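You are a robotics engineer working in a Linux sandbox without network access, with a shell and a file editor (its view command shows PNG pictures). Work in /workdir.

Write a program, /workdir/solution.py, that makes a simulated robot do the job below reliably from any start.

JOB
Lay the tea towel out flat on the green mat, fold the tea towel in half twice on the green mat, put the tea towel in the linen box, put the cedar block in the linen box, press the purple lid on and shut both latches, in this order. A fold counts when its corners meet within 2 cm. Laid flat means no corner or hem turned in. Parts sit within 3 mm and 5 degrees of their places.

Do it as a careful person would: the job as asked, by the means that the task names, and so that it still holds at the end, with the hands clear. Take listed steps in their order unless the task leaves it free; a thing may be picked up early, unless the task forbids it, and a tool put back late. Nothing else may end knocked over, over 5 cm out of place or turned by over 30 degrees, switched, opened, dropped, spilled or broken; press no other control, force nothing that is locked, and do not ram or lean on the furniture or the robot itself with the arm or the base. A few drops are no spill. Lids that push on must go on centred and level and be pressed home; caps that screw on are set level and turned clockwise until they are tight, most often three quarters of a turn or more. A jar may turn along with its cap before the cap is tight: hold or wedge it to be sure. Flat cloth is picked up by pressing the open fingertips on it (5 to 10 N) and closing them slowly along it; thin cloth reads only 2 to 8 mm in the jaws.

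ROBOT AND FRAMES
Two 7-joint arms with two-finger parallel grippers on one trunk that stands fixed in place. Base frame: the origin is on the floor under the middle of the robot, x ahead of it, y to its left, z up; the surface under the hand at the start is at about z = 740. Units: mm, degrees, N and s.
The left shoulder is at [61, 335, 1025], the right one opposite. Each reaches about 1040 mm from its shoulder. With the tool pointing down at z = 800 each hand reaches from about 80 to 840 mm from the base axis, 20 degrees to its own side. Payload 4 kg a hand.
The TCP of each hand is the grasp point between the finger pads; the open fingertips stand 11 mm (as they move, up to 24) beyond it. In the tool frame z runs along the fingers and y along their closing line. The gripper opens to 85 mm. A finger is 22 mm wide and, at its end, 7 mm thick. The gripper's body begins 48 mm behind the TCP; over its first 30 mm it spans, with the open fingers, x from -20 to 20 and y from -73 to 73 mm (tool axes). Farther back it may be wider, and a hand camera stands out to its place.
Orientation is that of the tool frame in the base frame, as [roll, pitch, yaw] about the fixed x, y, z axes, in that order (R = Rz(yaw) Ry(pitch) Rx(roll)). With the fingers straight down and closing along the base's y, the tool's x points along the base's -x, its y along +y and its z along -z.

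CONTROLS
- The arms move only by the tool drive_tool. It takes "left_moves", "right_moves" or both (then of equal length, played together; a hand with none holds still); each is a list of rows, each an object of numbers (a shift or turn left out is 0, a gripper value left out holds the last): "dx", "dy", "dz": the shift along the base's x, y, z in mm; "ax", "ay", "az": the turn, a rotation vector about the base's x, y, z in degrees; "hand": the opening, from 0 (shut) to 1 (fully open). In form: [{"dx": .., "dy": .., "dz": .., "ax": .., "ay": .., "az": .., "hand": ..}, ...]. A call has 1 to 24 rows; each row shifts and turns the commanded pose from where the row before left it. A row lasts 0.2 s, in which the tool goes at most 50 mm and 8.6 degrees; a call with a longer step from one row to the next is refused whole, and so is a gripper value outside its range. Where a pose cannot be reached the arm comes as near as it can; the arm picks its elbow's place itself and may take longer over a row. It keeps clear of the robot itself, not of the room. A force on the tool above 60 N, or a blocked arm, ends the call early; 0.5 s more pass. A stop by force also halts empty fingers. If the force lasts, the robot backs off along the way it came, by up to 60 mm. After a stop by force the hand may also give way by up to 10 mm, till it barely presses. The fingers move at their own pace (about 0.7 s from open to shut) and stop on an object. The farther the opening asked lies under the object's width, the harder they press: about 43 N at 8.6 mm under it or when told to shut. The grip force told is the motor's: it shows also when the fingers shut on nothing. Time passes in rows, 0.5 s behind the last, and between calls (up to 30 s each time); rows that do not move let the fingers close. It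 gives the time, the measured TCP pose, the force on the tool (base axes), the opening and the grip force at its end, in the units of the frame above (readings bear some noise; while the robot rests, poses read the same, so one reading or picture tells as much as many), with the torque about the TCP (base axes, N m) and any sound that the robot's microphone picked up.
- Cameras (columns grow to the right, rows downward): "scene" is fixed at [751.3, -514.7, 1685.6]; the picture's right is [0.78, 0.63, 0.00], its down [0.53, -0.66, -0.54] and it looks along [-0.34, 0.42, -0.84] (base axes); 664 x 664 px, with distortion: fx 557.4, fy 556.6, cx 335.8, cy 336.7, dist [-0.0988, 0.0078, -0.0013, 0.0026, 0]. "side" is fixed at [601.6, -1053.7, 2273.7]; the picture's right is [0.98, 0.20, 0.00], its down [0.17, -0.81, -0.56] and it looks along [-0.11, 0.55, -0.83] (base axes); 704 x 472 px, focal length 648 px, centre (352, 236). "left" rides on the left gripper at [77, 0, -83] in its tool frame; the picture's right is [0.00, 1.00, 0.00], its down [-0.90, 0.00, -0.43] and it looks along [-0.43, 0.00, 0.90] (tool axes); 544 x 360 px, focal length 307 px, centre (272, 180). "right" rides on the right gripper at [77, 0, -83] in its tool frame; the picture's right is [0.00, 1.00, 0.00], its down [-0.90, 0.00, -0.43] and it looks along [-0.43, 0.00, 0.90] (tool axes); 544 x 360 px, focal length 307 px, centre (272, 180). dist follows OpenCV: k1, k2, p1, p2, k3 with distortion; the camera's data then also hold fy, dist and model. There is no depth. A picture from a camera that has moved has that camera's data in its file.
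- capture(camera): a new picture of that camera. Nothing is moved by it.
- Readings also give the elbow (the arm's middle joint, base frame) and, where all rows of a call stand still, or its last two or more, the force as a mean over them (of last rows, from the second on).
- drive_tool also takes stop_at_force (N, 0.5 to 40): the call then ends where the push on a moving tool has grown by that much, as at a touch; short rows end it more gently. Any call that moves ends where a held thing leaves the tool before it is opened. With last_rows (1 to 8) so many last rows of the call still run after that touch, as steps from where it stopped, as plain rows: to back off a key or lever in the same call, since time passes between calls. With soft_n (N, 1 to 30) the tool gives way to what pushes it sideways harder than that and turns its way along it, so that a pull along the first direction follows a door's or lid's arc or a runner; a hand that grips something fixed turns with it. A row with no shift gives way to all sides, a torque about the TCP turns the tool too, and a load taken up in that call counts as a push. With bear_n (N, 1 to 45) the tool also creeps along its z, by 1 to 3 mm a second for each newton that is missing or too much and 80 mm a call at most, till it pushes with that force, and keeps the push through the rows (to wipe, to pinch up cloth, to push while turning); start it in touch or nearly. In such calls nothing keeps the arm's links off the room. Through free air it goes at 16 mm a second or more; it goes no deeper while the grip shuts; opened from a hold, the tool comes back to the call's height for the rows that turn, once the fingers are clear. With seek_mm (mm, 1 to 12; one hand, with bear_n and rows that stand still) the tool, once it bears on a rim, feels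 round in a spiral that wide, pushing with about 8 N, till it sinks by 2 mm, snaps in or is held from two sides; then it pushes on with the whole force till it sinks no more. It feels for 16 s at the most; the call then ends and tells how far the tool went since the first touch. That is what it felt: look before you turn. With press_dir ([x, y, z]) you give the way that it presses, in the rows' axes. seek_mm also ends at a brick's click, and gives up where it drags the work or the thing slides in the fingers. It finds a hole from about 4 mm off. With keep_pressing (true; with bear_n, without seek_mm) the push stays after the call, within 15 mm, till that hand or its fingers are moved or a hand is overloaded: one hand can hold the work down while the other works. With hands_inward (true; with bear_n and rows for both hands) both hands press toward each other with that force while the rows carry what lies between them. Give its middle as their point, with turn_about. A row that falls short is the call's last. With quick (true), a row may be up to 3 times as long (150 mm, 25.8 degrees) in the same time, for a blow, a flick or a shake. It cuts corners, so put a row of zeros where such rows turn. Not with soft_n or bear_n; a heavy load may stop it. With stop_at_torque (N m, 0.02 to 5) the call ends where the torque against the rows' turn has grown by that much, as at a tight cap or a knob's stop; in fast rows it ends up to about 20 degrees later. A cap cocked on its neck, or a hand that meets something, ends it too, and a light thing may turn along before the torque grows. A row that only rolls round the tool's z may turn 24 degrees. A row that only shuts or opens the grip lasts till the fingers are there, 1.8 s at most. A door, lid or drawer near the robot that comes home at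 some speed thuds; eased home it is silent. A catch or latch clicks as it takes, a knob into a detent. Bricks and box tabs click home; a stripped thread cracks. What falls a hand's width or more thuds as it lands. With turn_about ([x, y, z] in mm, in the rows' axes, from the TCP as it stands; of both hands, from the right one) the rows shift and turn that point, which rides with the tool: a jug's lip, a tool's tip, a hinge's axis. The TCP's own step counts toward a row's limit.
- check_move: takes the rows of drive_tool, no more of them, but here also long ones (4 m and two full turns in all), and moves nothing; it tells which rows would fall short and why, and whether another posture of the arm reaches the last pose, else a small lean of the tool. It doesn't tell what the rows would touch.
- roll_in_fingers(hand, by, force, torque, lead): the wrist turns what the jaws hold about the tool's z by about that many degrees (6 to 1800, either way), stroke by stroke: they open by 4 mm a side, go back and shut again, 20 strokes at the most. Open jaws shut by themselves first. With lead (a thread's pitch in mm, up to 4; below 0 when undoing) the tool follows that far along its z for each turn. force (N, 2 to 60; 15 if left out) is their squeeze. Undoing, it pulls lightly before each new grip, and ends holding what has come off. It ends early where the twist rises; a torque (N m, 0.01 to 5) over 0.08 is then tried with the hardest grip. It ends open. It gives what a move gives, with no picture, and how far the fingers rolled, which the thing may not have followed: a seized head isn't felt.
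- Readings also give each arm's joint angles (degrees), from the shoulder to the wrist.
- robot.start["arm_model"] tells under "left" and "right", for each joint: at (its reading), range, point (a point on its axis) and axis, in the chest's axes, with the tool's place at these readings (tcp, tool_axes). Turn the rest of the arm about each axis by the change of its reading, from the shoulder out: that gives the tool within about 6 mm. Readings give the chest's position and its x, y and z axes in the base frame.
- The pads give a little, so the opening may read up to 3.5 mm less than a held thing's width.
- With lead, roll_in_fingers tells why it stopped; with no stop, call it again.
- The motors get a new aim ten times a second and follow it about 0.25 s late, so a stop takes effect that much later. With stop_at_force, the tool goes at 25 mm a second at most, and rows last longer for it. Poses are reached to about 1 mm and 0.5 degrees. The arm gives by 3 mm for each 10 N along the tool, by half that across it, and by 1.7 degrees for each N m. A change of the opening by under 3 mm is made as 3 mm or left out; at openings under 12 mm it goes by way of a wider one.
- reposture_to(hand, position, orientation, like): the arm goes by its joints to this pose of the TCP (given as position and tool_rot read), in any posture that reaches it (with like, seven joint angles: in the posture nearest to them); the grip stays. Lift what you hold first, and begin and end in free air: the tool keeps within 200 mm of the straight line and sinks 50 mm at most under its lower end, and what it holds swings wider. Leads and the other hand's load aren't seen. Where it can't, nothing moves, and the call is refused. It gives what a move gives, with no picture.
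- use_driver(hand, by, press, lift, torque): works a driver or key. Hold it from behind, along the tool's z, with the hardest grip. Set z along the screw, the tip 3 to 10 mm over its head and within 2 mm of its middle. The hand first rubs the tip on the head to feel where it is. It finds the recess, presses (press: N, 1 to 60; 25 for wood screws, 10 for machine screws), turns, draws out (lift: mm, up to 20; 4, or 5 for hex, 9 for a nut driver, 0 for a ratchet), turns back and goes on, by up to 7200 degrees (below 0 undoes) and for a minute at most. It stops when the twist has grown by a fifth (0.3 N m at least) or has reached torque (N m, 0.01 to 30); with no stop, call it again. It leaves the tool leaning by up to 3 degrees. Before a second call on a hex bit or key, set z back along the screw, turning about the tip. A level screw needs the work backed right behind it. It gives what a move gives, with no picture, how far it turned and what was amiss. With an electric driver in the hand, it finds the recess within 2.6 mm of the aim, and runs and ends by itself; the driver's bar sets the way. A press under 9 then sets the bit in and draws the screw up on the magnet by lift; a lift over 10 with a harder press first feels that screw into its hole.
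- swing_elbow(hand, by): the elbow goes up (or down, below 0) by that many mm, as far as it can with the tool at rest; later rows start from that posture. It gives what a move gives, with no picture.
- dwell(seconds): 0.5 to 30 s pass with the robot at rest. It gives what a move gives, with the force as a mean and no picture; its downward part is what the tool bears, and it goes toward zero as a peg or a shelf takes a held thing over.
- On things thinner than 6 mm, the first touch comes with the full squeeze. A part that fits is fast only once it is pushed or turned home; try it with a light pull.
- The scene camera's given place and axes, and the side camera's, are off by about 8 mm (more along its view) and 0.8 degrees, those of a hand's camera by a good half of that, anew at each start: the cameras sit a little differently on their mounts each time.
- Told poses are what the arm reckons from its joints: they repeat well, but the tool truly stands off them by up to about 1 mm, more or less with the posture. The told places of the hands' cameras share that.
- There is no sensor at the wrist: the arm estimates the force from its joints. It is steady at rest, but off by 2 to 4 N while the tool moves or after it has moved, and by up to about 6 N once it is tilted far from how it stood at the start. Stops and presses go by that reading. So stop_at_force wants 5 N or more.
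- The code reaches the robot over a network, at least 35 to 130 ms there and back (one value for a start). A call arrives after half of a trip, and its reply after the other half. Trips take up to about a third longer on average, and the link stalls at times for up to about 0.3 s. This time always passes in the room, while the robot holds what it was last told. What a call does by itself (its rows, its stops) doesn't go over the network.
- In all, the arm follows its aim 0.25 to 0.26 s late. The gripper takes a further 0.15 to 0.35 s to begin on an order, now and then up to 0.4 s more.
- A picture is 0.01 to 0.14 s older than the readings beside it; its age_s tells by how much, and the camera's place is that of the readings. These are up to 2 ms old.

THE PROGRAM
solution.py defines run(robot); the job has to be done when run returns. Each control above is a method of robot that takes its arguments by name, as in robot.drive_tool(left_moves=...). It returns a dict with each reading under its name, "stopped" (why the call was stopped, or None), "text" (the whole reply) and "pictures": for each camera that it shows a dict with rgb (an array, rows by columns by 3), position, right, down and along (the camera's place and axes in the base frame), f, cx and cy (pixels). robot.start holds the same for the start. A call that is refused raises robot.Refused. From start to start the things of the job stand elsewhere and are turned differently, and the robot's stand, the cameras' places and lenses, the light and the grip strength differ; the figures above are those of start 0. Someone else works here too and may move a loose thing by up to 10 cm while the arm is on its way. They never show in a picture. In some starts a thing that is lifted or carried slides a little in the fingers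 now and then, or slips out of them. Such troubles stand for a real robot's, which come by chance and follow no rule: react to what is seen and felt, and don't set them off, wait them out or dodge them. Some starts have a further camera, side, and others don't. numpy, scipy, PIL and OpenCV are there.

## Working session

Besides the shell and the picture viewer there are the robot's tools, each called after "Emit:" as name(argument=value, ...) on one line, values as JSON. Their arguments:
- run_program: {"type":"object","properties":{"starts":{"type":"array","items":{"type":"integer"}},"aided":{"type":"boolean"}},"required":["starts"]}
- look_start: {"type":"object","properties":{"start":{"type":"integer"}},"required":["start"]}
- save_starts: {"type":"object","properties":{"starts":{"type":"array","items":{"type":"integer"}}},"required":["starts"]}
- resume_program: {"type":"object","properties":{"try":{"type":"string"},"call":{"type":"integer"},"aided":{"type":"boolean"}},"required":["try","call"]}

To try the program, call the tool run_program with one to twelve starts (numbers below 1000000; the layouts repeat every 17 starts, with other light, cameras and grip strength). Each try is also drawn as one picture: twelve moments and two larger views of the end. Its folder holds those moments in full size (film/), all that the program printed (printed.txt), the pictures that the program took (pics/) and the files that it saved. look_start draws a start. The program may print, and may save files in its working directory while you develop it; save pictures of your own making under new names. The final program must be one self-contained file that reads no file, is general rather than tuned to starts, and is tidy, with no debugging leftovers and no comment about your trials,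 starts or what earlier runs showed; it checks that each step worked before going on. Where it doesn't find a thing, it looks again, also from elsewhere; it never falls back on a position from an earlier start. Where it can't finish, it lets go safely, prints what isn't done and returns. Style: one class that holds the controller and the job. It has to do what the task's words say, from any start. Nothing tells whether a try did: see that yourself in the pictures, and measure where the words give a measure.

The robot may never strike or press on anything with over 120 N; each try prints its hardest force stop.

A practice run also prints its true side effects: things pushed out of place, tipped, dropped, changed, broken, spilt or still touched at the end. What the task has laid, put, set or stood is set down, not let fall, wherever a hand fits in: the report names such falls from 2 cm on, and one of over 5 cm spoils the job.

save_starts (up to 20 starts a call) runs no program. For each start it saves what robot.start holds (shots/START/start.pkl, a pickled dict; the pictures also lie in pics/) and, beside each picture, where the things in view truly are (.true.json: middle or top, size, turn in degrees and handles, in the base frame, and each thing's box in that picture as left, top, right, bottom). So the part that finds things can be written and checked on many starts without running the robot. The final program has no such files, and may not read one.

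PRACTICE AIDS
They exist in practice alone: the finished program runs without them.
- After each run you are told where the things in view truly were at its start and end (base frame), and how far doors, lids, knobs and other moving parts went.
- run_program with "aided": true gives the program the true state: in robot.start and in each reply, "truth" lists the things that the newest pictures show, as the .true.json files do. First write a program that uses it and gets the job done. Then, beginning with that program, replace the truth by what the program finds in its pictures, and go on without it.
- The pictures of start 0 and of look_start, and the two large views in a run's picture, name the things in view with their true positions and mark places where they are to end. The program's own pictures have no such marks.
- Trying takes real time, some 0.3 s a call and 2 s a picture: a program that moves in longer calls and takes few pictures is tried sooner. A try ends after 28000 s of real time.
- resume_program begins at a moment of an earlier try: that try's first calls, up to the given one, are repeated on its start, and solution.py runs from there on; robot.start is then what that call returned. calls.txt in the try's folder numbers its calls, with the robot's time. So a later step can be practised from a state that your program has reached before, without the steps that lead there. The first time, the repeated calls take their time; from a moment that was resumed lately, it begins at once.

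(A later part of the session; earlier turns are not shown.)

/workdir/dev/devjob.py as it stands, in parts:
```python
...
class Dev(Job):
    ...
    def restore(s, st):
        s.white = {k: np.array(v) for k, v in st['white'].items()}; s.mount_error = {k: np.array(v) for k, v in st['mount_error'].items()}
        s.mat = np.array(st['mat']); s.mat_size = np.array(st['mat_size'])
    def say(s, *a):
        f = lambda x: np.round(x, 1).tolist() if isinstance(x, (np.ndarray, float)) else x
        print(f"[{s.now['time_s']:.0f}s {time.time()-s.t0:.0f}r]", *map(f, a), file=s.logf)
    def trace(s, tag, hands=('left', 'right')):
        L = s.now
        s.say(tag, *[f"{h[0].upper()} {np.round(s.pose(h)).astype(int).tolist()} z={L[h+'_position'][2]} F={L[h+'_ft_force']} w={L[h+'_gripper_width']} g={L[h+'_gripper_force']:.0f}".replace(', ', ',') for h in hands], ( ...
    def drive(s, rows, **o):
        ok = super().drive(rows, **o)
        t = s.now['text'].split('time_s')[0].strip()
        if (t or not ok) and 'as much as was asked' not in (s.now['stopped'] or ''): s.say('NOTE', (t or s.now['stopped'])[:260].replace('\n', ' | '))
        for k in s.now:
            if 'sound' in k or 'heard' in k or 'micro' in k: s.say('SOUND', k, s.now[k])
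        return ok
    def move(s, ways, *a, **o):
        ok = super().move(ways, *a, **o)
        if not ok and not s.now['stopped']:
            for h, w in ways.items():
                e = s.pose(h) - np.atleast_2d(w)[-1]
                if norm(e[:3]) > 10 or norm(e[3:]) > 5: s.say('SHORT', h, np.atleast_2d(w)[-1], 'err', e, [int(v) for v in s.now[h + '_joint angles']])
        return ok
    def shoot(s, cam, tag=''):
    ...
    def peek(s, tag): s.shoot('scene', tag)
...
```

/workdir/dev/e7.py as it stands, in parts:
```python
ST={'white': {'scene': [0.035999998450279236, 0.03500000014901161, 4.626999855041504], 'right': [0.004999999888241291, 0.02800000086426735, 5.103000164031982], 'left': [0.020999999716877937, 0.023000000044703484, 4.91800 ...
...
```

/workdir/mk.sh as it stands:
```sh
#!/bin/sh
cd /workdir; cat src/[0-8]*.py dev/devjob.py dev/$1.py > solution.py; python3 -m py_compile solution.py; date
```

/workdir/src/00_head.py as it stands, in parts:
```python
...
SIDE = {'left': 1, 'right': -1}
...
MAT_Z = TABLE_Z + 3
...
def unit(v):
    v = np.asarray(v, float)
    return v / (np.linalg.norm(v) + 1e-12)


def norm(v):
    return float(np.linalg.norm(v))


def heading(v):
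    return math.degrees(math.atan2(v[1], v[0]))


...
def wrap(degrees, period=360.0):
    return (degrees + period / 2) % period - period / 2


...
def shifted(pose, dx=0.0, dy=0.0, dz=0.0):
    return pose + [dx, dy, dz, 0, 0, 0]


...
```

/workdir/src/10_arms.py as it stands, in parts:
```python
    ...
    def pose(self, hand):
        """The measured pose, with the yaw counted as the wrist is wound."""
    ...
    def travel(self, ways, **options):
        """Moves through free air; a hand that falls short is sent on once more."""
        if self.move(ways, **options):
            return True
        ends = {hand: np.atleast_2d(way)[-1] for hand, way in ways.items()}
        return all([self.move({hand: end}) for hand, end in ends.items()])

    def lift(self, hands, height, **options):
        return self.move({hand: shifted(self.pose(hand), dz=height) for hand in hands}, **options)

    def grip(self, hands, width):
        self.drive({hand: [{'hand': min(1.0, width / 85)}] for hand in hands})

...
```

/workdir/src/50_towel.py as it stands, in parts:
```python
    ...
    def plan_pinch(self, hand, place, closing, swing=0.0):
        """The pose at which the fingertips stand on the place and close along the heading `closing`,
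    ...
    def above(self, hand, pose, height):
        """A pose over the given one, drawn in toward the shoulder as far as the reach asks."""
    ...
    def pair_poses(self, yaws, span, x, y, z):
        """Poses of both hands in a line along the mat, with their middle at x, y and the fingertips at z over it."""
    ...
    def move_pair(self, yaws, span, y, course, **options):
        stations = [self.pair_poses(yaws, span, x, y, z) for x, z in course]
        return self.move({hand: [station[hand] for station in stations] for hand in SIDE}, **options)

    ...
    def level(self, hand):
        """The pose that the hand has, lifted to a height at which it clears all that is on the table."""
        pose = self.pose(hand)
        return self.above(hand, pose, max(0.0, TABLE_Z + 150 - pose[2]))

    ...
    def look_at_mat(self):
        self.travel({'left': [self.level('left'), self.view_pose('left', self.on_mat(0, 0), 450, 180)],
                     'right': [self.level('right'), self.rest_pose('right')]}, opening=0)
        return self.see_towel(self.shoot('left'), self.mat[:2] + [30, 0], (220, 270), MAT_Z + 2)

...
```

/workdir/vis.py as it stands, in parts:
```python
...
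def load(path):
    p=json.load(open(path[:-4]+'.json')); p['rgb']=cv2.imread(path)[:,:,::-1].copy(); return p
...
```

View /workdir/v/a.png

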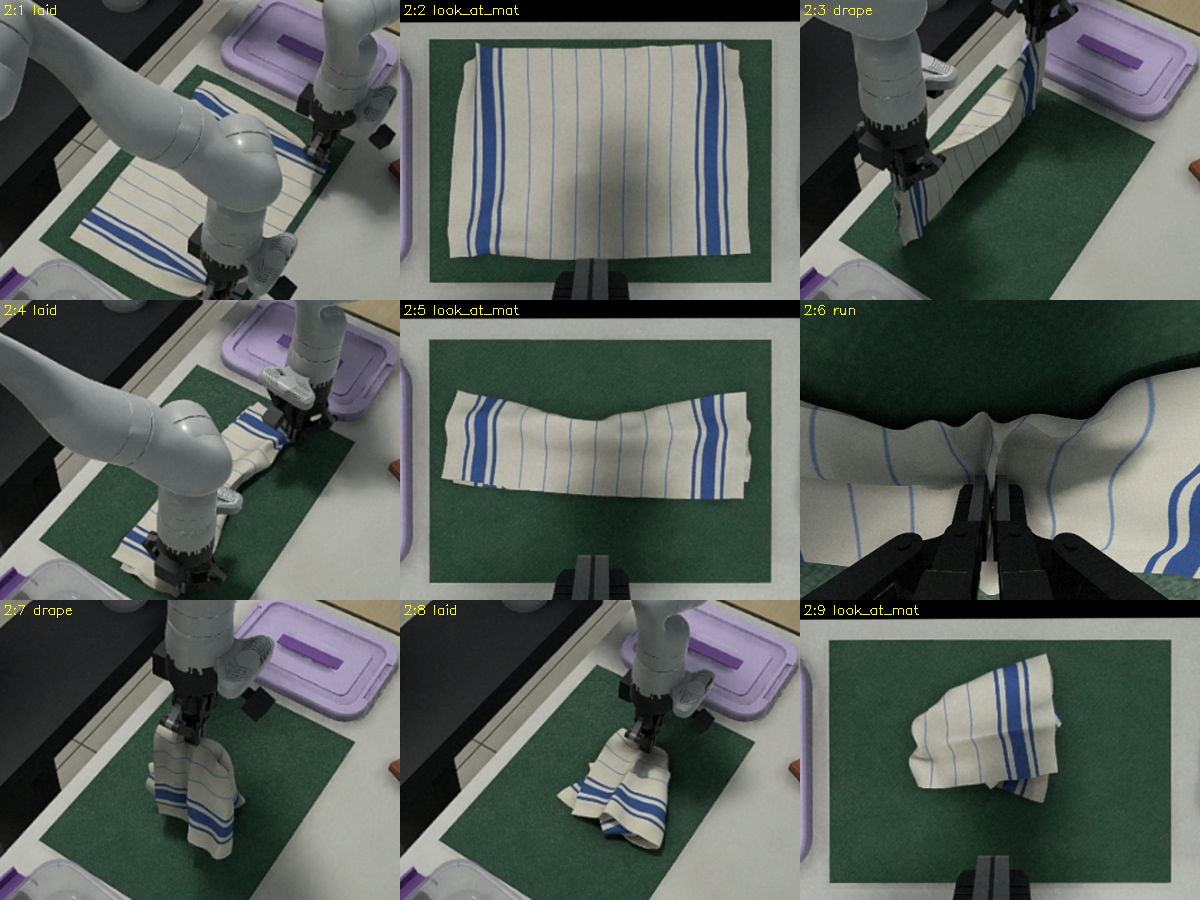

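```bash
cd /workdir
cat dev/st2.txt > dev/lib8.py; cat >> dev/lib8.py <<'E'
def pinch(s, poses, width, force=7, pace=5):
    s.move({hand: shifted(pose, dz=8) for hand, pose in poses.items()}, opening=width, step=25)
    rows = [{}] * 5 + [{'dx': 0.02, 'hand': float(w / 85)} for w in np.arange(width - pace, 12, -pace)] + [{'hand': 0}, {}, {}, {}]
    s.drive({hand: rows for hand in poses}, bear_n=force, press_dir=[0, 0, -1])
    s.trace('pinched')
def C(s): return np.array(s.truth['tea towel']['own_corners'])[:, :2]
def taut(s, force=4):
    way = unit(s.pose('left')[:2] - s.pose('right')[:2]) * 40
    s.move({hand: shifted(s.pose(hand), *(side * way)) for hand, side in SIDE.items()}, step=4, stop_at_force=force)
    s.trace('taut')
E
cat dev/lib8.py > dev/e8.py; cat >> dev/e8.py <<'E'
def run(robot):
    s = Dev(robot); s.restore(ST)
    try:
        c = C(s); poses = {}; yaws = {}
        for h, a, b, o in (('left', 3, 2, 0), ('right', 2, 3, 1)):
            e1 = unit(c[b] - c[a]); e2 = np.array([e1[1], -e1[0]]); e2 *= np.sign(e2 @ (c[o] - c[a]))
            swing = wrap(90 - heading(e1), 180)
            poses[h] = s.plan_pinch(h, np.r_[c[a] + e1 * 27 + e2 * 12, 745], heading(e1), swing); yaws[h] = poses[h][3] + swing
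        s.travel({h: [s.level(h), s.above(h, p, 130)] for h, p in poses.items()}, opening=44)
        pinch(s, poses, 44)
        s.move({hand: [s.above(hand, s.pose(hand), 60), pose] for hand, pose in s.pair_poses(yaws, s.span() - 20, -30, 0, 320).items()})
        taut(s)
        span = s.span() - 6
        s.move_pair(yaws, span, 5, [(-170, 310), (-165, 270), (-60, 180), (70, 65), (124, 20)], step=35)
        s.move_pair(yaws, span - 16, 5, [(126, 4)], step=5)
        s.shoot('left'); s.shoot('right')
        s.drive({hand: [{}] * 3 for hand in SIDE}, bear_n=4, press_dir=[0, 0, -1]); s.trace('down')
        s.drive({h: [{'dy': 0.02, 'hand': 14 / 85}, {'dy': side * 4., 'hand': 20 / 85}] + [{'dy': side * 3.5, 'hand': w / 85} for w in (26, 32, 38, 44, 50)] + [{'dy': side * 3.5}, {'dy': side * 2.}] for h, side in SIDE.items()})
        s.trace('opened'); s.shoot('left'); s.shoot('right')
        s.lift(SIDE, 70, step=25)
        s.look_at_mat()
        c = C(s); poses = {}
        for h, a, b, o in (('left', 0, 3, 1), ('right', 1, 2, 0)):
            e1 = unit(c[b] - c[a]); e2 = np.array([e1[1], -e1[0]]); e2 *= np.sign(e2 @ (c[o] - c[a]))
            poses[h] = s.plan_pinch(h, np.r_[(c[a] + c[b]) / 2 + e2 * 14, 745], heading(e1)); yaws[h] = poses[h][3]
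        s.travel({h: [s.level(h), s.above(h, p, 130)] for h, p in poses.items()}, opening=46)
        pinch(s, poses, 46)
        s.move_pair(yaws, s.span(), 15, [(0, 150), (-50, 160)], step=30)
        taut(s); span = s.span() - 4; s.peek('drape')
        s.move_pair(yaws, span, 25, [(-40, 128), (10, 75), (60, 28), (80, 8)], step=25)
        s.grip(SIDE, 20)
        s.move({h: [shifted(s.pose(h), 6, 0, 10), shifted(s.pose(h), 15, 0, 60)] for h in SIDE}, step=15)
        s.look_at_mat()
    except Exception:
        import traceback; s.say(traceback.format_exc())
E
./mk.sh e8
```

```text
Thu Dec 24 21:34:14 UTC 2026
```

Emit:
resume_program(try="006_start2", call=83, aided=true)

```text
start 2: the program ran to its end; ended at 259 s after 27 calls; force stops 0; side effects: none; picture: runs/008_start2/film.png
truly, at the start (base frame, mm): tea towel middle [727.0, -22.0, 760.0], its own corners [[772.0, 93.0, 742.0], [671.0, -14.0, 742.0], [683.0, -144.0, 741.0], [844.0, 28.0, 741.0]], 24% lying open; green mat top [440.0, 30.0, 743.0], turned -90.0 degrees; linen box top [475.0, -318.0, 744.0], turned -180.0 degrees; cedar block middle [697.0, 237.0, 749.0], turned -26.0 degrees; linen box lid middle [440.0, 388.0, 749.0], turned -180.0 degrees; linen box middle [475.0, -318.0, 775.0], turned -180.0 degrees; linen box right latch middle [312.0, -318.0, 784.0], turned to 118.0 degrees (shut 0.0, open 120.0); linen box left latch middle [639.0, -318.0, 784.0], turned to 118.0 degrees (shut 0.0, open 120.0); tennis ball middle [699.0, -259.0, 778.0], turned 104.0 degrees
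truly, at the end (base frame, mm): tea towel middle [466.0, 58.0, 746.0], its own corners [[402.0, 258.0, 747.0], [400.0, -136.0, 748.0], [410.0, -141.0, 744.0], [409.0, 251.0, 744.0]], 50% lying open; green mat top [440.0, 30.0, 743.0], turned -90.0 degrees; linen box top [474.0, -332.0, 744.0], turned 174.0 degrees; cedar block middle [697.0, 237.0, 749.0], turned -26.0 degrees; linen box lid middle [440.0, 388.0, 749.0], turned -180.0 degrees; linen box right latch middle [312.0, -316.0, 784.0], turned to 118.2 degrees (shut 0.0, open 120.0); linen box middle [474.0, -332.0, 775.0], turned 174.0 degrees; linen box left latch middle [637.0, -348.0, 784.0], turned to 118.3 degrees (shut 0.0, open 120.0); tennis ball middle [699.0, -259.0, 778.0], turned 104.0 degrees; ball dish middle [699.0, -259.0, 755.0], turned -76.0 degrees
truly, parts that move: linen box right latch turns from 0 (shut) to 120 (open) degrees: 118 at the start, 118 to 118.2 on the way, 118.2 at the end; linen box left latch turns from 0 (shut) to 120 (open) degrees: 118 at the start, 118 to 118.3 on the way, 118.3 at the end
```

```bash
cd /workdir; cut -c1-200 runs/008_start2/log.txt; python3 dev/sh.py 008 all 400 4; tail -1 runs/008_start2/calls.txt
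```

```text
[208s 42r] pinched L [500,187,769,193,0,-1] z=769.1 F=[0.6,-5.4,6.9] w=4.8 g=7 R [573,-129,769,-167,0,0] z=769.2 F=[-1.6,2.3,6.9] w=4.3 g=4 
[212s 59r] taut L [410,190,1081,180,0,0] z=1080.9 F=[-1.3,-1.8,-0.2] w=2.4 g=34 R [409,-129,1079,-180,0,0] z=1079.3 F=[-0.3,1.9,0.3] w=1.5 g=34 in row 3 (right hand): the force
[218s 85r] cap 1 left run [[312,244,746],[322,-151,747],[595,-126,744],[577,200,744]] 0.9 760.0
[218s 87r] cap 2 right run [[312,244,746],[322,-151,747],[595,-126,744],[577,200,744]] 0.9 760.0
[220s 92r] down L [567,184,771,180,0,0] z=771.0 F=[-1.5,0.0,4.4] w=2.4 g=34 R [566,-115,771,-180,0,-1] z=770.6 F=[0.0,-1.9,4.1] w=1.5 g=34 
[223s 108r] opened L [567,211,770,180,0,0] z=770.2 F=[-1.0,-0.7,1.3] w=50.0 g=0 R [566,-140,769,-180,0,0] z=769.0 F=[-0.8,-0.3,0.2] w=50.4 g=0 
[223s 110r] cap 3 left run [[314,237,747],[321,-150,747],[593,-151,748],[579,207,744]] 1.0 761.0
[223s 111r] cap 4 right run [[314,237,747],[321,-150,747],[593,-150,748],[579,207,744]] 1.0 761.0
[228s 120r] cap 5 left look_at_mat [[314,237,747],[321,-150,747],[593,-150,748],[579,210,744]] 1.0 759.0
[244s 166r] pinched L [446,209,769,84,0,0] z=769.0 F=[-0.2,0.8,7.0] w=6.0 g=3 R [458,-135,769,-90,0,0] z=769.1 F=[0.1,-0.2,7.3] w=2.4 g=34 
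[248s 184r] taut L [390,230,922,84,0,0] z=921.8 F=[0.4,-3.0,1.8] w=2.4 g=34 R [389,-140,922,-90,0,0] z=922.2 F=[-0.3,0.6,-0.2] w=2.4 g=34 in row 5 (right hand): the force
[248s 185r] cap 6 scene drape [[383,246,775],[377,-145,777],[386,-150,777],[389,239,777]] 0.1 914.0
[259s 214r] cap 7 left look_at_mat [[402,258,747],[400,-136,748],[410,-141,744],[409,251,744]] 0.5 761.0
110 258.7 s capture
```

View /workdir/v/a.png

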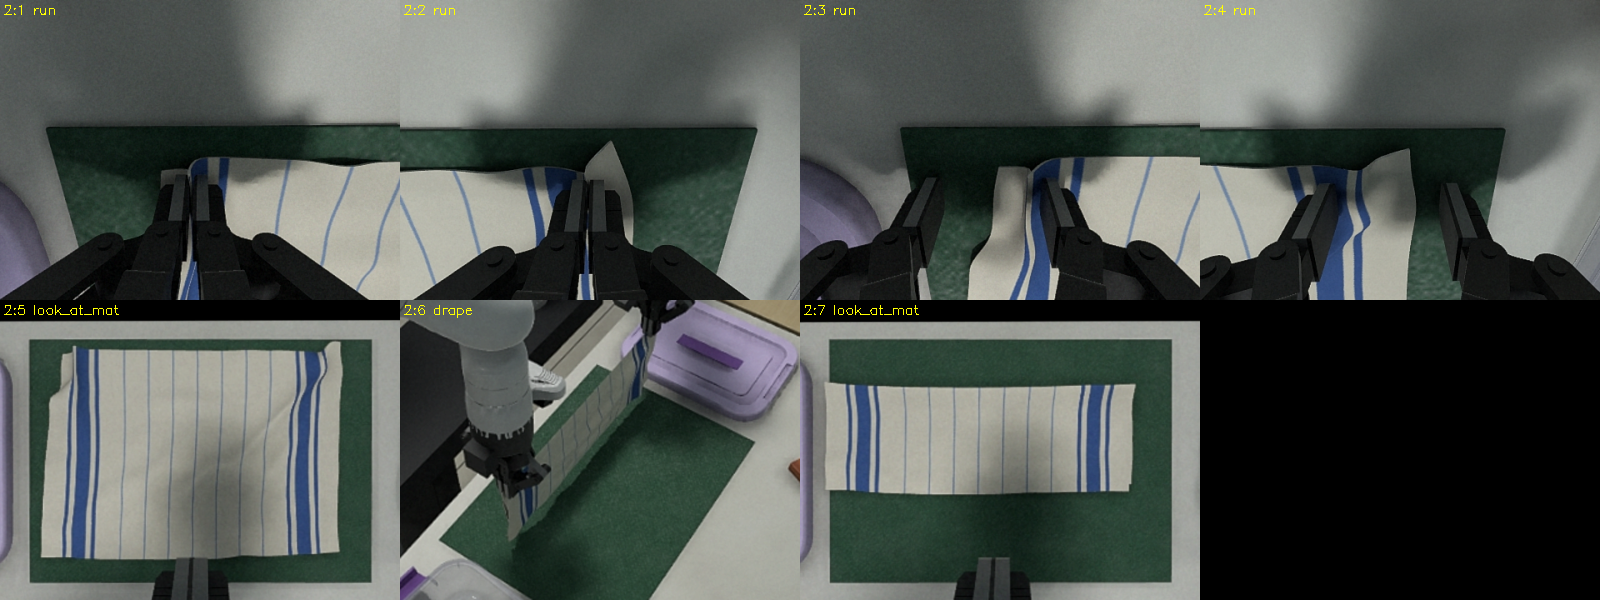

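```bash
cd /workdir && sed -n 84,100p runs/008_start2/calls.txt; python3 - <<'E'
import pickle,glob
for f in ['runs/007_start2/c002.pkl','runs/008_start2/c005.pkl']:
    print([t for t in pickle.load(open(f,'rb'))['truth'] if t['name']=='tea towel'])
E
cat dev/lib8.py > dev/e9.py; cat >> dev/e9.py <<'E'
def run(robot):
    s = Dev(robot); s.restore(ST)
    try:
        s.trace('start')
        P = {h: s.pose(h) for h in SIDE}
        z = MAT_Z + 24
        s.move({'left': shifted(P['left'], dz=z + 14 - P['left'][2]), 'right': shifted(P['right'], dz=z + 7 - P['right'][2])}, step=5)
        s.drive({'left': [{'dy': 0.02, 'hand': 40 / 85}, {'dy': 4.}, {'dy': 8.}, {'dy': 8.}] + [{}] * 6,
                 'right': [{'dy': 0.02, 'hand': 14 / 85}, {'dy': -.02}, {'dy': -.02}] + [{'dy': -6.}] * 7})
        s.trace('opened'); s.shoot('left'); s.shoot('right')
        s.lift(SIDE, 70, step=25)
        s.look_at_mat()
    except Exception:
        import traceback; s.say(traceback.format_exc())
E
./mk.sh e9
```

```text
84 195.9 s drive_tool
85 197.5 s drive_tool
86 208.4 s drive_tool
87 211.3 s drive_tool
88 212.5 s drive_tool
89 216.8 s drive_tool
90 218.2 s drive_tool
91 218.3 s capture
92 218.4 s capture
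93 219.6 s drive_tool
94 223.4 s drive_tool
95 223.5 s capture
96 223.6 s capture
97 225.0 s drive_tool
98 228.5 s drive_tool
99 228.6 s capture
100 233.6 s drive_tool
[{'name': 'tea towel', 'centre': [451.0, 31.0, 745.0], 'corners': [[313.0, 226.0, 745.0], [320.0, -165.0, 746.0], [584.0, -150.0, 745.0], [568.0, 207.0, 744.0]], 'top_z': 762.0, 'own_corners': [[313.0, 226.0, 745.0], [320.0, -165.0, 746.0], [584.0, -150.0, 745.0], [569.0, 190.0, 744.0]], 'lies_open': 0.95}]
[{'name': 'tea towel', 'centre': [450.0, 38.0, 745.0], 'corners': [[314.0, 237.0, 747.0], [321.0, -150.0, 747.0], [593.0, -150.0, 748.0], [579.0, 210.0, 744.0]], 'top_z': 759.0, 'own_corners': [[314.0, 237.0, 747.0], [321.0, -150.0, 747.0], [593.0, -150.0, 748.0], [579.0, 210.0, 744.0]], 'lies_open': 0.95}]
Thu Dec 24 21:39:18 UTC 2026
```

Emit:
resume_program(try="008_start2", call=89, aided=true)

```text
start 2: the program ran to its end; ended at 226 s after 7 calls; force stops 0; side effects: none; picture: runs/009_start2/film.png
truly, at the start (base frame, mm): tea towel middle [727.0, -22.0, 760.0], its own corners [[772.0, 93.0, 742.0], [671.0, -14.0, 742.0], [683.0, -144.0, 741.0], [844.0, 28.0, 741.0]], 24% lying open; green mat top [440.0, 30.0, 743.0], turned -90.0 degrees; linen box top [475.0, -318.0, 744.0], turned -180.0 degrees; cedar block middle [697.0, 237.0, 749.0], turned -26.0 degrees; linen box lid middle [440.0, 388.0, 749.0], turned -180.0 degrees; linen box middle [475.0, -318.0, 775.0], turned -180.0 degrees; linen box right latch middle [312.0, -318.0, 784.0], turned to 118.0 degrees (shut 0.0, open 120.0); linen box left latch middle [639.0, -318.0, 784.0], turned to 118.0 degrees (shut 0.0, open 120.0); tennis ball middle [699.0, -259.0, 778.0], turned 104.0 degrees
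truly, at the end (base frame, mm): tea towel middle [456.0, 20.0, 746.0], its own corners [[328.0, 224.0, 748.0], [318.0, -153.0, 746.0], [589.0, -174.0, 760.0], [578.0, 186.0, 744.0]], 93% lying open; green mat top [440.0, 30.0, 743.0], turned -90.0 degrees; linen box top [474.0, -332.0, 744.0], turned 174.0 degrees; cedar block middle [697.0, 237.0, 749.0], turned -26.0 degrees; linen box lid middle [440.0, 388.0, 749.0], turned -180.0 degrees; linen box right latch middle [312.0, -316.0, 784.0], turned to 118.2 degrees (shut 0.0, open 120.0); linen box middle [474.0, -332.0, 775.0], turned 174.0 degrees; linen box left latch middle [637.0, -348.0, 784.0], turned to 118.3 degrees (shut 0.0, open 120.0); tennis ball middle [699.0, -259.0, 778.0], turned 104.0 degrees; ball dish middle [699.0, -259.0, 755.0], turned -76.0 degrees
truly, parts that move: linen box right latch turns from 0 (shut) to 120 (open) degrees: 118 at the start, 118 to 118.2 on the way, 118.2 at the end; linen box left latch turns from 0 (shut) to 120 (open) degrees: 118 at the start, 118 to 118.3 on the way, 118.3 at the end
```

```bash
cd /workdir; cut -c1-200 runs/009_start2/log.txt; python3 dev/sh.py 009 all 400 4; tail -1 runs/009_start2/calls.txt
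```

```text
[217s 0r] start L [565,192,785,180,0,0] z=784.6 F=[-0.6,0.0,1.7] w=2.4 g=34 R [565,-122,785,-180,0,0] z=785.3 F=[-1.0,-0.1,0.0] w=1.5 g=33 
[222s 21r] opened L [564,212,781,180,0,0] z=781.3 F=[-1.2,-0.5,0.7] w=40.5 g=0 R [565,-165,773,-180,0,0] z=773.1 F=[-0.8,0.3,-0.7] w=13.6 g=0 
[222s 23r] cap 1 left run [[328,223,748],[318,-153,746],[593,-173,753],[578,186,744]] 0.9 759.0
[222s 25r] cap 2 right run [[328,223,748],[318,-153,746],[593,-173,753],[578,186,744]] 0.9 759.0
[226s 35r] cap 3 left look_at_mat [[328,224,748],[318,-153,746],[589,-174,760],[578,186,744]] 0.9 766.0
96 226.4 s capture
```

View /workdir/v/a.png

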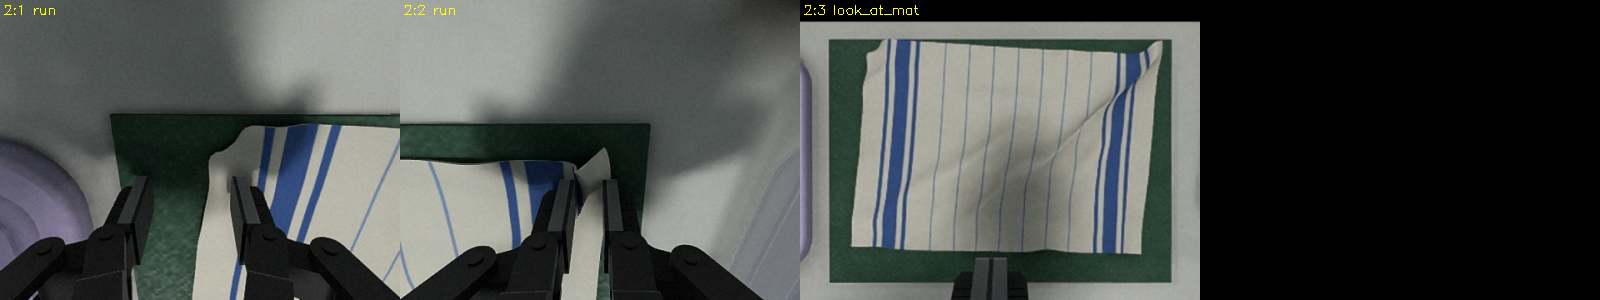

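```bash
cd /workdir && cat >> dev/lib8.py <<'E'
def pinch(s, poses, width, force=7, pace=6):
    s.move({hand: shifted(pose, dz=6) for hand, pose in poses.items()}, opening=width, step=25)
    rows = [{}] * 4 + [{'dx': 0.4 * (-1) ** k, 'hand': float(w / 85)} for k, w in enumerate(np.arange(width - pace, 12, -pace))] + [{'hand': 0}, {}]
    t = s.now['time_s']
    s.drive({hand: rows for hand in poses}, bear_n=force, press_dir=[0, 0, -1])
    s.trace('pinched %.1f' % (s.now['time_s'] - t))
E
cat dev/lib8.py > dev/e10.py; cat >> dev/e10.py <<'E'
def run(robot):
    s = Dev(robot); s.restore(ST)
    try:
        c = C(s); poses = {}; yaws = {}
        for h, a, b, o in (('left', 3, 2, 0), ('right', 2, 3, 1)):
            e1 = unit(c[b] - c[a]); e2 = np.array([e1[1], -e1[0]]); e2 *= np.sign(e2 @ (c[o] - c[a]))
            swing = wrap(90 - heading(e1), 180)
            poses[h] = s.plan_pinch(h, np.r_[c[a] + e1 * 38 + e2 * 11, 745], heading(e1), swing); yaws[h] = poses[h][3] + swing
        s.travel({h: [s.level(h), s.above(h, p, 130)] for h, p in poses.items()}, opening=40)
        pinch(s, poses, 40)
        s.move({hand: [s.above(hand, s.pose(hand), 60), pose] for hand, pose in s.pair_poses(yaws, s.span() - 20, -30, 0, 320).items()})
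        taut(s)
        span = s.span() - 6
        s.move_pair(yaws, span, 5, [(-170, 310), (-165, 270), (-60, 180), (70, 70), (120, 35)], step=35)
        s.shoot('left'); s.shoot('right')
        s.move({h: [s.pair_poses(yaws, span - d, x, 5, z)[h] for d, x, z in ((20, 114, 12), (70, 96, 4))] for h in SIDE}, step=12)
        s.shoot('left'); s.shoot('right')
        t = s.now['time_s']
        s.drive({h: [{}] * 3 + [{'dy': side * 4., 'dx': 2., 'hand': w / 85} for w in (14, 20, 26, 32, 38, 44, 44)] + [{'dy': side * 5., 'dx': 4.}] * 4 for h, side in SIDE.items()}, bear_n=5, press_dir=[0, 0, -1])
        s.trace('opened %.1f' % (s.now['time_s'] - t)); s.shoot('left'); s.shoot('right')
        s.lift(SIDE, 70, step=25)
        s.look_at_mat()
    except Exception:
        import traceback; s.say(traceback.format_exc())
E
./mk.sh e10
```

```text
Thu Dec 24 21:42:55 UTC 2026
```

Emit:
resume_program(try="006_start2", call=83, aided=true)

```text
start 2: the program ran to its end; ended at 227 s after 17 calls; force stops 0; side effects: none; picture: runs/010_start2/film.png
truly, at the start (base frame, mm): tea towel middle [727.0, -22.0, 760.0], its own corners [[772.0, 93.0, 742.0], [671.0, -14.0, 742.0], [683.0, -144.0, 741.0], [844.0, 28.0, 741.0]], 24% lying open; green mat top [440.0, 30.0, 743.0], turned -90.0 degrees; linen box top [475.0, -318.0, 744.0], turned -180.0 degrees; cedar block middle [697.0, 237.0, 749.0], turned -26.0 degrees; linen box lid middle [440.0, 388.0, 749.0], turned -180.0 degrees; linen box middle [475.0, -318.0, 775.0], turned -180.0 degrees; linen box right latch middle [312.0, -318.0, 784.0], turned to 118.0 degrees (shut 0.0, open 120.0); linen box left latch middle [639.0, -318.0, 784.0], turned to 118.0 degrees (shut 0.0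, open 120.0); tennis ball middle [699.0, -259.0, 778.0], turned 104.0 degrees
truly, at the end (base frame, mm): tea towel middle [449.0, 35.0, 746.0], its own corners [[309.0, 231.0, 749.0], [340.0, -100.0, 744.0], [580.0, -156.0, 747.0], [547.0, 216.0, 744.0]], 92% lying open; green mat top [440.0, 30.0, 743.0], turned -90.0 degrees; linen box top [474.0, -332.0, 744.0], turned 174.0 degrees; cedar block middle [697.0, 237.0, 749.0], turned -26.0 degrees; linen box lid middle [440.0, 388.0, 749.0], turned -180.0 degrees; linen box middle [474.0, -332.0, 775.0], turned 174.0 degrees; linen box right latch middle [312.0, -316.0, 784.0], turned to 118.2 degrees (shut 0.0, open 120.0); linen box left latch middle [637.0, -348.0, 784.0], turned to 118.3 degrees (shut 0.0, open 120.0); tennis ball middle [699.0, -259.0, 778.0], turned 104.0 degrees; ball dish middle [699.0, -259.0, 755.0], turned -76.0 degrees
truly, parts that move: linen box right latch turns from 0 (shut) to 120 (open) degrees: 118 at the start, 118 to 118.2 on the way, 118.2 at the end; linen box left latch turns from 0 (shut) to 120 (open) degrees: 118 at the start, 118 to 118.3 on the way, 118.3 at the end
```

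```bash
cd /workdir; cut -c1-200 runs/010_start2/log.txt; python3 dev/sh.py 010 all 400 4; tail -1 runs/010_start2/calls.txt
```

```text
[207s 49r] pinched 9.2 L [502,178,769,193,0,0] z=769.1 F=[0.4,-2.1,7.2] w=5.2 g=5 R [572,-122,769,-167,0,0] z=769.3 F=[0.3,1.4,6.1] w=5.6 g=5 
[212s 70r] taut L [410,182,1082,180,0,0] z=1082.4 F=[-1.2,-3.6,0.4] w=2.4 g=34 R [409,-120,1080,-180,0,0] z=1080.1 F=[-1.0,2.7,0.0] w=2.4 g=34 in row 4 (right hand): the force
[216s 92r] cap 1 left run [[309,233,748],[326,-98,744],[577,-123,756],[572,183,754]] 0.9 788.0
[216s 93r] cap 2 right run [[309,233,748],[326,-98,744],[578,-123,755],[572,183,755]] 0.9 788.0
[218s 103r] cap 3 left run [[309,233,747],[329,-99,744],[555,-96,746],[550,165,744]] 0.8 777.0
[218s 105r] cap 4 right run [[309,233,747],[329,-99,744],[555,-96,746],[550,165,744]] 0.8 777.0
[221s 121r] opened 3.7 L [566,195,767,180,0,0] z=766.6 F=[-3.4,-1.8,6.0] w=44.4 g=1 R [566,-125,767,-180,0,0] z=767.1 F=[-2.0,2.2,4.8] w=44.4 g=0 
[221s 123r] cap 5 left run [[309,232,748],[341,-100,744],[580,-158,744],[547,215,744]] 0.9 774.0
[221s 124r] cap 6 right run [[309,232,748],[341,-100,744],[580,-158,744],[547,215,744]] 0.9 774.0
[227s 135r] cap 7 left look_at_mat [[309,231,749],[340,-100,744],[580,-156,747],[547,216,744]] 0.9 773.0
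100 227.1 s capture
```

View /workdir/v/a.png

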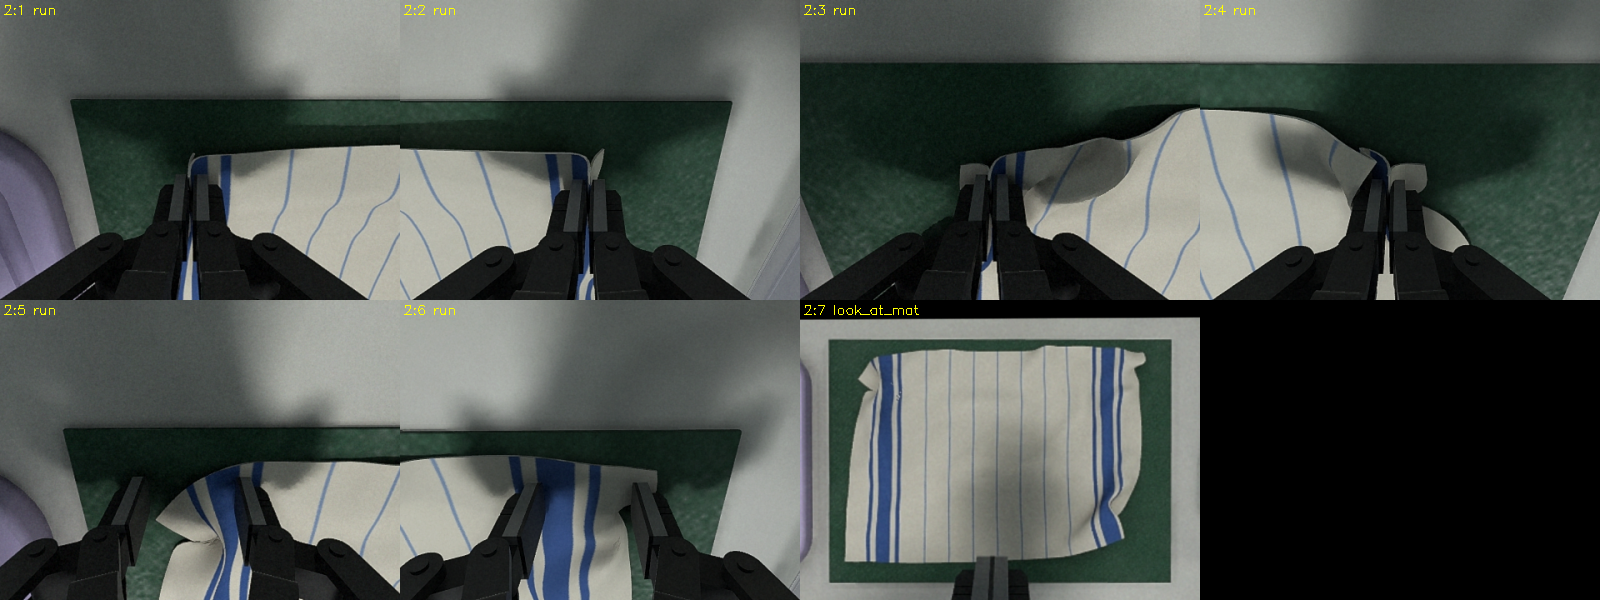

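```bash
cd /workdir && cat >> dev/lib8.py <<'E'
def pinch(s, poses, width, force=7):
    s.move({hand: shifted(pose, dz=6) for hand, pose in poses.items()}, opening=width, step=25)
    rows = [{}] * 4 + [{'dx': 0.4 * (-1) ** k, 'hand': float(w / 85)} for k, w in enumerate(np.linspace(width, 0, 4)[1:])] + [{}]
    t = s.now['time_s']
    s.drive({hand: rows for hand in poses}, bear_n=force, press_dir=[0, 0, -1])
    s.trace('pinched %.1f' % (s.now['time_s'] - t))
E
cat dev/lib8.py > dev/e11.py; cat >> dev/e11.py <<'E'
def run(robot):
    s = Dev(robot); s.restore(ST)
    try:
        c = C(s); poses = {}; yaws = {}
        for h, a, b, o in (('left', 3, 2, 0), ('right', 2, 3, 1)):
            e1 = unit(c[b] - c[a]); e2 = np.array([e1[1], -e1[0]]); e2 *= np.sign(e2 @ (c[o] - c[a]))
            swing = wrap(90 - heading(e1), 180)
            poses[h] = s.plan_pinch(h, np.r_[c[a] + e1 * 11 + e2 * 34, 745], heading(e2), swing); yaws[h] = poses[h][3] + swing
        s.travel({h: [s.level(h), s.above(h, p, 130)] for h, p in poses.items()}, opening=40)
        pinch(s, poses, 40)
        s.move({hand: [s.above(hand, s.pose(hand), 60), pose] for hand, pose in s.pair_poses(yaws, s.span() - 10, -30, 0, 290).items()})
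        taut(s)
        span = s.span() - 4
        s.move_pair(yaws, span, 0, [(-190, 280), (-185, 235), (-80, 150), (50, 60), (112, 30)], step=35)
        s.peek('laying')
        s.move_pair(yaws, span, 0, [(108, 16), (85, 4)], step=10)
        s.peek('swept')
        t = s.now['time_s']
        s.drive({h: [{}] * 3 + [{'dx': 4., 'hand': w / 85} for w in (14, 20, 26, 32, 38, 44, 44)] + [{'dx': 5.}] * 2 for h, side in SIDE.items()}, bear_n=5, press_dir=[0, 0, -1])
        s.trace('opened %.1f' % (s.now['time_s'] - t)); s.shoot('left'); s.shoot('right')
        s.lift(SIDE, 70, step=25)
        s.look_at_mat()
    except Exception:
        import traceback; s.say(traceback.format_exc())
E
./mk.sh e11
```

```text
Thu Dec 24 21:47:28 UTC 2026
```

Emit:
resume_program(try="006_start2", call=83, aided=true)

```text
start 2: the program ran to its end; ended at 225 s after 15 calls; force stops 0; side effects: none; picture: runs/011_start2/film.png
truly, at the start (base frame, mm): tea towel middle [727.0, -22.0, 760.0], its own corners [[772.0, 93.0, 742.0], [671.0, -14.0, 742.0], [683.0, -144.0, 741.0], [844.0, 28.0, 741.0]], 24% lying open; green mat top [440.0, 30.0, 743.0], turned -90.0 degrees; linen box top [475.0, -318.0, 744.0], turned -180.0 degrees; cedar block middle [697.0, 237.0, 749.0], turned -26.0 degrees; linen box lid middle [440.0, 388.0, 749.0], turned -180.0 degrees; linen box middle [475.0, -318.0, 775.0], turned -180.0 degrees; linen box right latch middle [312.0, -318.0, 784.0], turned to 118.0 degrees (shut 0.0, open 120.0); linen box left latch middle [639.0, -318.0, 784.0], turned to 118.0 degrees (shut 0.0, open 120.0); tennis ball middle [699.0, -259.0, 778.0], turned 104.0 degrees
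truly, at the end (base frame, mm): tea towel middle [467.0, 34.0, 747.0], its own corners [[331.0, 223.0, 754.0], [356.0, -169.0, 746.0], [533.0, -158.0, 745.0], [576.0, 228.0, 744.0]], 83% lying open; green mat top [440.0, 30.0, 743.0], turned -90.0 degrees; linen box top [474.0, -332.0, 744.0], turned 174.0 degrees; cedar block middle [697.0, 237.0, 749.0], turned -26.0 degrees; linen box lid middle [440.0, 388.0, 749.0], turned -180.0 degrees; linen box right latch middle [312.0, -316.0, 784.0], turned to 118.2 degrees (shut 0.0, open 120.0); linen box middle [474.0, -332.0, 775.0], turned 174.0 degrees; linen box left latch middle [637.0, -348.0, 784.0], turned to 118.3 degrees (shut 0.0, open 120.0); tennis ball middle [699.0, -259.0, 778.0], turned 104.0 degrees; ball dish middle [699.0, -259.0, 755.0], turned -76.0 degrees
truly, parts that move: linen box right latch turns from 0 (shut) to 120 (open) degrees: 118 at the start, 118 to 118.2 on the way, 118.2 at the end; linen box left latch turns from 0 (shut) to 120 (open) degrees: 118 at the start, 118 to 118.3 on the way, 118.3 at the end
```

```bash
cd /workdir; cut -c1-200 runs/011_start2/log.txt; python3 dev/sh.py 011 all 400 3; tail -1 runs/011_start2/calls.txt
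```

```text
[206s 44r] pinched 8.0 L [473,201,769,104,0,0] z=769.1 F=[-1.6,1.8,8.0] w=2.8 g=5 R [557,-154,769,-77,1,0] z=769.2 F=[-0.6,-1.2,7.3] w=2.8 g=5 
[210s 67r] taut L [411,226,1052,90,0,-1] z=1052.5 F=[-1.4,-2.2,0.7] w=2.8 g=5 R [408,-165,1051,-89,0,0] z=1050.9 F=[-0.1,0.6,-0.3] w=2.8 g=5 in row 7 (left hand): the force 
[214s 90r] cap 1 scene laying [[331,224,753],[348,-170,746],[541,-164,758],[550,231,752]] 0.8 785.0
[216s 100r] cap 2 scene swept [[331,223,753],[349,-170,746],[514,-155,744],[541,232,744]] 0.8 771.0
[219s 116r] opened 3.1 L [564,224,767,90,0,0] z=767.0 F=[-0.9,0.0,1.4] w=44.0 g=0 R [562,-163,768,-90,0,0] z=767.5 F=[-3.2,-1.2,5.3] w=45.2 g=2 
[219s 117r] cap 3 left run [[331,223,754],[356,-169,746],[532,-154,743],[576,228,744]] 0.8 773.0
[219s 118r] cap 4 right run [[331,223,754],[356,-169,746],[532,-154,743],[576,228,744]] 0.8 773.0
[224s 130r] cap 5 left look_at_mat [[331,223,754],[356,-169,746],[533,-158,745],[576,228,744]] 0.8 773.0
98 224.6 s capture
```

View /workdir/v/a.png

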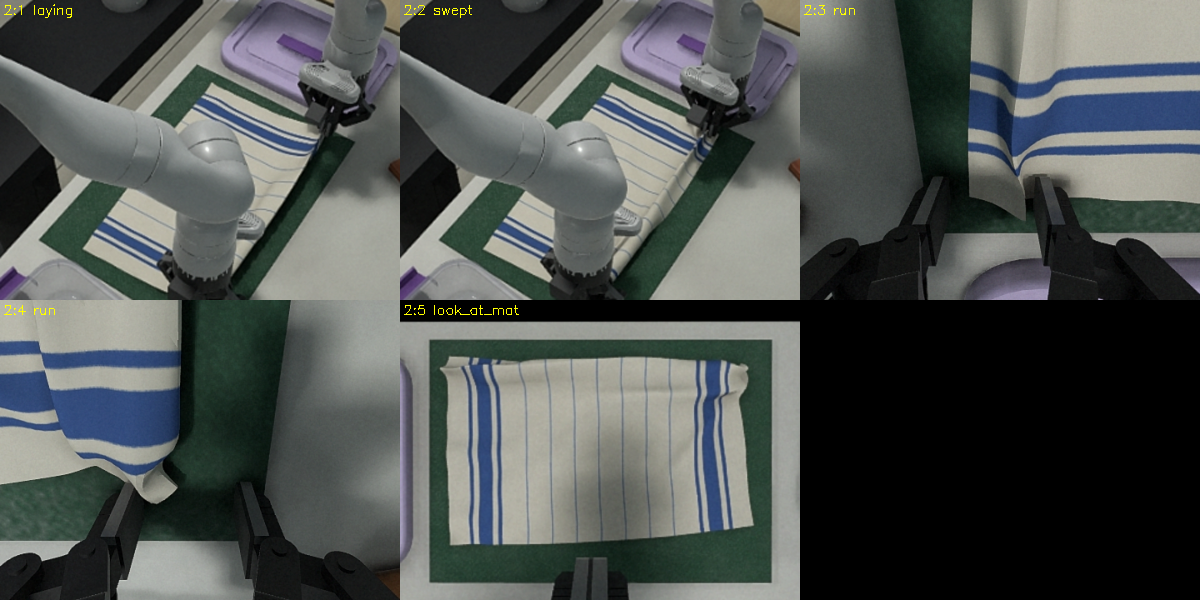

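```bash
cd /workdir && cat >> dev/lib8.py <<'E'
def stroke(s, jobs, width=0, force=4):
    poses = {h: s.plan_pinch(h, np.r_[a, 744], heading(b - a) + 90 * (width > 0)) for h, (a, b) in jobs.items()}
    s.travel({h: [s.above(h, s.pose(h), max(0, 830 - s.pose(h)[2])), s.above(h, p, 60), shifted(p, dz=8)] for h, p in poses.items()}, opening=width)
    n = int(max(norm(b - a) for a, b in jobs.values()) / 8) + 1
    t = s.now['time_s']
    s.drive({h: [{}] * 4 + [{'dx': float((b - a)[0] / n), 'dy': float((b - a)[1] / n)}] * n for h, (a, b) in jobs.items()}, bear_n=force, press_dir=[0, 0, -1])
    s.trace('stroked %.1f' % (s.now['time_s'] - t))
    s.lift(jobs, 60, step=30)
E
cat dev/lib8.py > dev/e12.py; cat >> dev/e12.py <<'E'
def run(robot):
    s = Dev(robot); s.restore(ST)
    try:
        I = np.array([[309, 231], [309, -163], [586, -163], [586, 231.]])
        D = np.array([[1, -1], [1, 1], [-1, 1], [-1, -1]]) / 2 ** .5
        stroke(s, {h: (I[k] + D[k] * 95, I[k] + D[k] * (95 + d)) for h, k, d in (('left', 3, 55), ('right', 1, 75))}, 60)
        s.look_at_mat(); c = C(s)
        stroke(s, {h: (c[k] + D[k] * 14, I[k] + D[k] * 10) for h, k in (('left', 3), ('right', 1))}, 0)
        s.look_at_mat(); c = C(s)
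    except Exception:
        import traceback; s.say(traceback.format_exc())
E
./mk.sh e12
```

```text
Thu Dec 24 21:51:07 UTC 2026
```

Emit:
resume_program(try="010_start2", call=100, aided=true)

```text
start 2: the program ran to its end; ended at 253 s after 10 calls; force stops 0; side effects: none; picture: runs/012_start2/film.png
truly, at the start (base frame, mm): tea towel middle [727.0, -22.0, 760.0], its own corners [[772.0, 93.0, 742.0], [671.0, -14.0, 742.0], [683.0, -144.0, 741.0], [844.0, 28.0, 741.0]], 24% lying open; green mat top [440.0, 30.0, 743.0], turned -90.0 degrees; linen box top [475.0, -318.0, 744.0], turned -180.0 degrees; cedar block middle [697.0, 237.0, 749.0], turned -26.0 degrees; linen box lid middle [440.0, 388.0, 749.0], turned -180.0 degrees; linen box middle [475.0, -318.0, 775.0], turned -180.0 degrees; linen box right latch middle [312.0, -318.0, 784.0], turned to 118.0 degrees (shut 0.0, open 120.0); linen box left latch middle [639.0, -318.0, 784.0], turned to 118.0 degrees (shut 0.0, open 120.0); tennis ball middle [699.0, -259.0, 778.0], turned 104.0 degrees
truly, at the end (base frame, mm): tea towel middle [463.0, 45.0, 746.0], its own corners [[324.0, 240.0, 749.0], [373.0, -95.0, 745.0], [581.0, -155.0, 749.0], [593.0, 228.0, 744.0]], 86% lying open; green mat top [440.0, 30.0, 743.0], turned -90.0 degrees; linen box top [474.0, -332.0, 744.0], turned 174.0 degrees; cedar block middle [697.0, 237.0, 749.0], turned -26.0 degrees; linen box lid middle [440.0, 388.0, 749.0], turned -180.0 degrees; linen box right latch middle [312.0, -316.0, 784.0], turned to 118.2 degrees (shut 0.0, open 120.0); linen box middle [474.0, -332.0, 775.0], turned 174.0 degrees; linen box left latch middle [637.0, -348.0, 784.0], turned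 to 118.3 degrees (shut 0.0, open 120.0); tennis ball middle [699.0, -259.0, 778.0], turned 104.0 degrees; ball dish middle [699.0, -259.0, 755.0], turned -76.0 degrees
truly, parts that move: linen box right latch turns from 0 (shut) to 120 (open) degrees: 118 at the start, 118 to 118.2 on the way, 118.2 at the end; linen box left latch turns from 0 (shut) to 120 (open) degrees: 118 at the start, 118 to 118.3 on the way, 118.3 at the end
```

```bash
cd /workdir; cut -c1-200 runs/012_start2/log.txt; python3 dev/sh.py 012 all 500 3; tail -1 runs/012_start2/calls.txt
```

```text
[235s 21r] stroked 3.4 L [479,124,764,225,0,0] z=763.9 F=[-0.2,1.2,1.2] w=60.1 g=0 R [429,-44,764,-135,0,0] z=764.1 F=[-1.3,-2.8,5.3] w=60.3 g=1 
[240s 28r] cap 1 left look_at_mat [[308,231,749],[374,-100,750],[581,-155,749],[547,216,744]] 0.8 779.0
[248s 51r] stroked 3.8 L [580,223,769,113,0,0] z=768.8 F=[-0.7,-1.0,3.9] w=0.0 g=25 R [317,-154,767,-226,0,0] z=767.1 F=[2.4,1.5,4.7] w=0.0 g=25 
[252s 60r] cap 2 left look_at_mat [[324,240,749],[373,-95,745],[581,-155,749],[593,228,744]] 0.9 770.0
110 252.8 s capture
```

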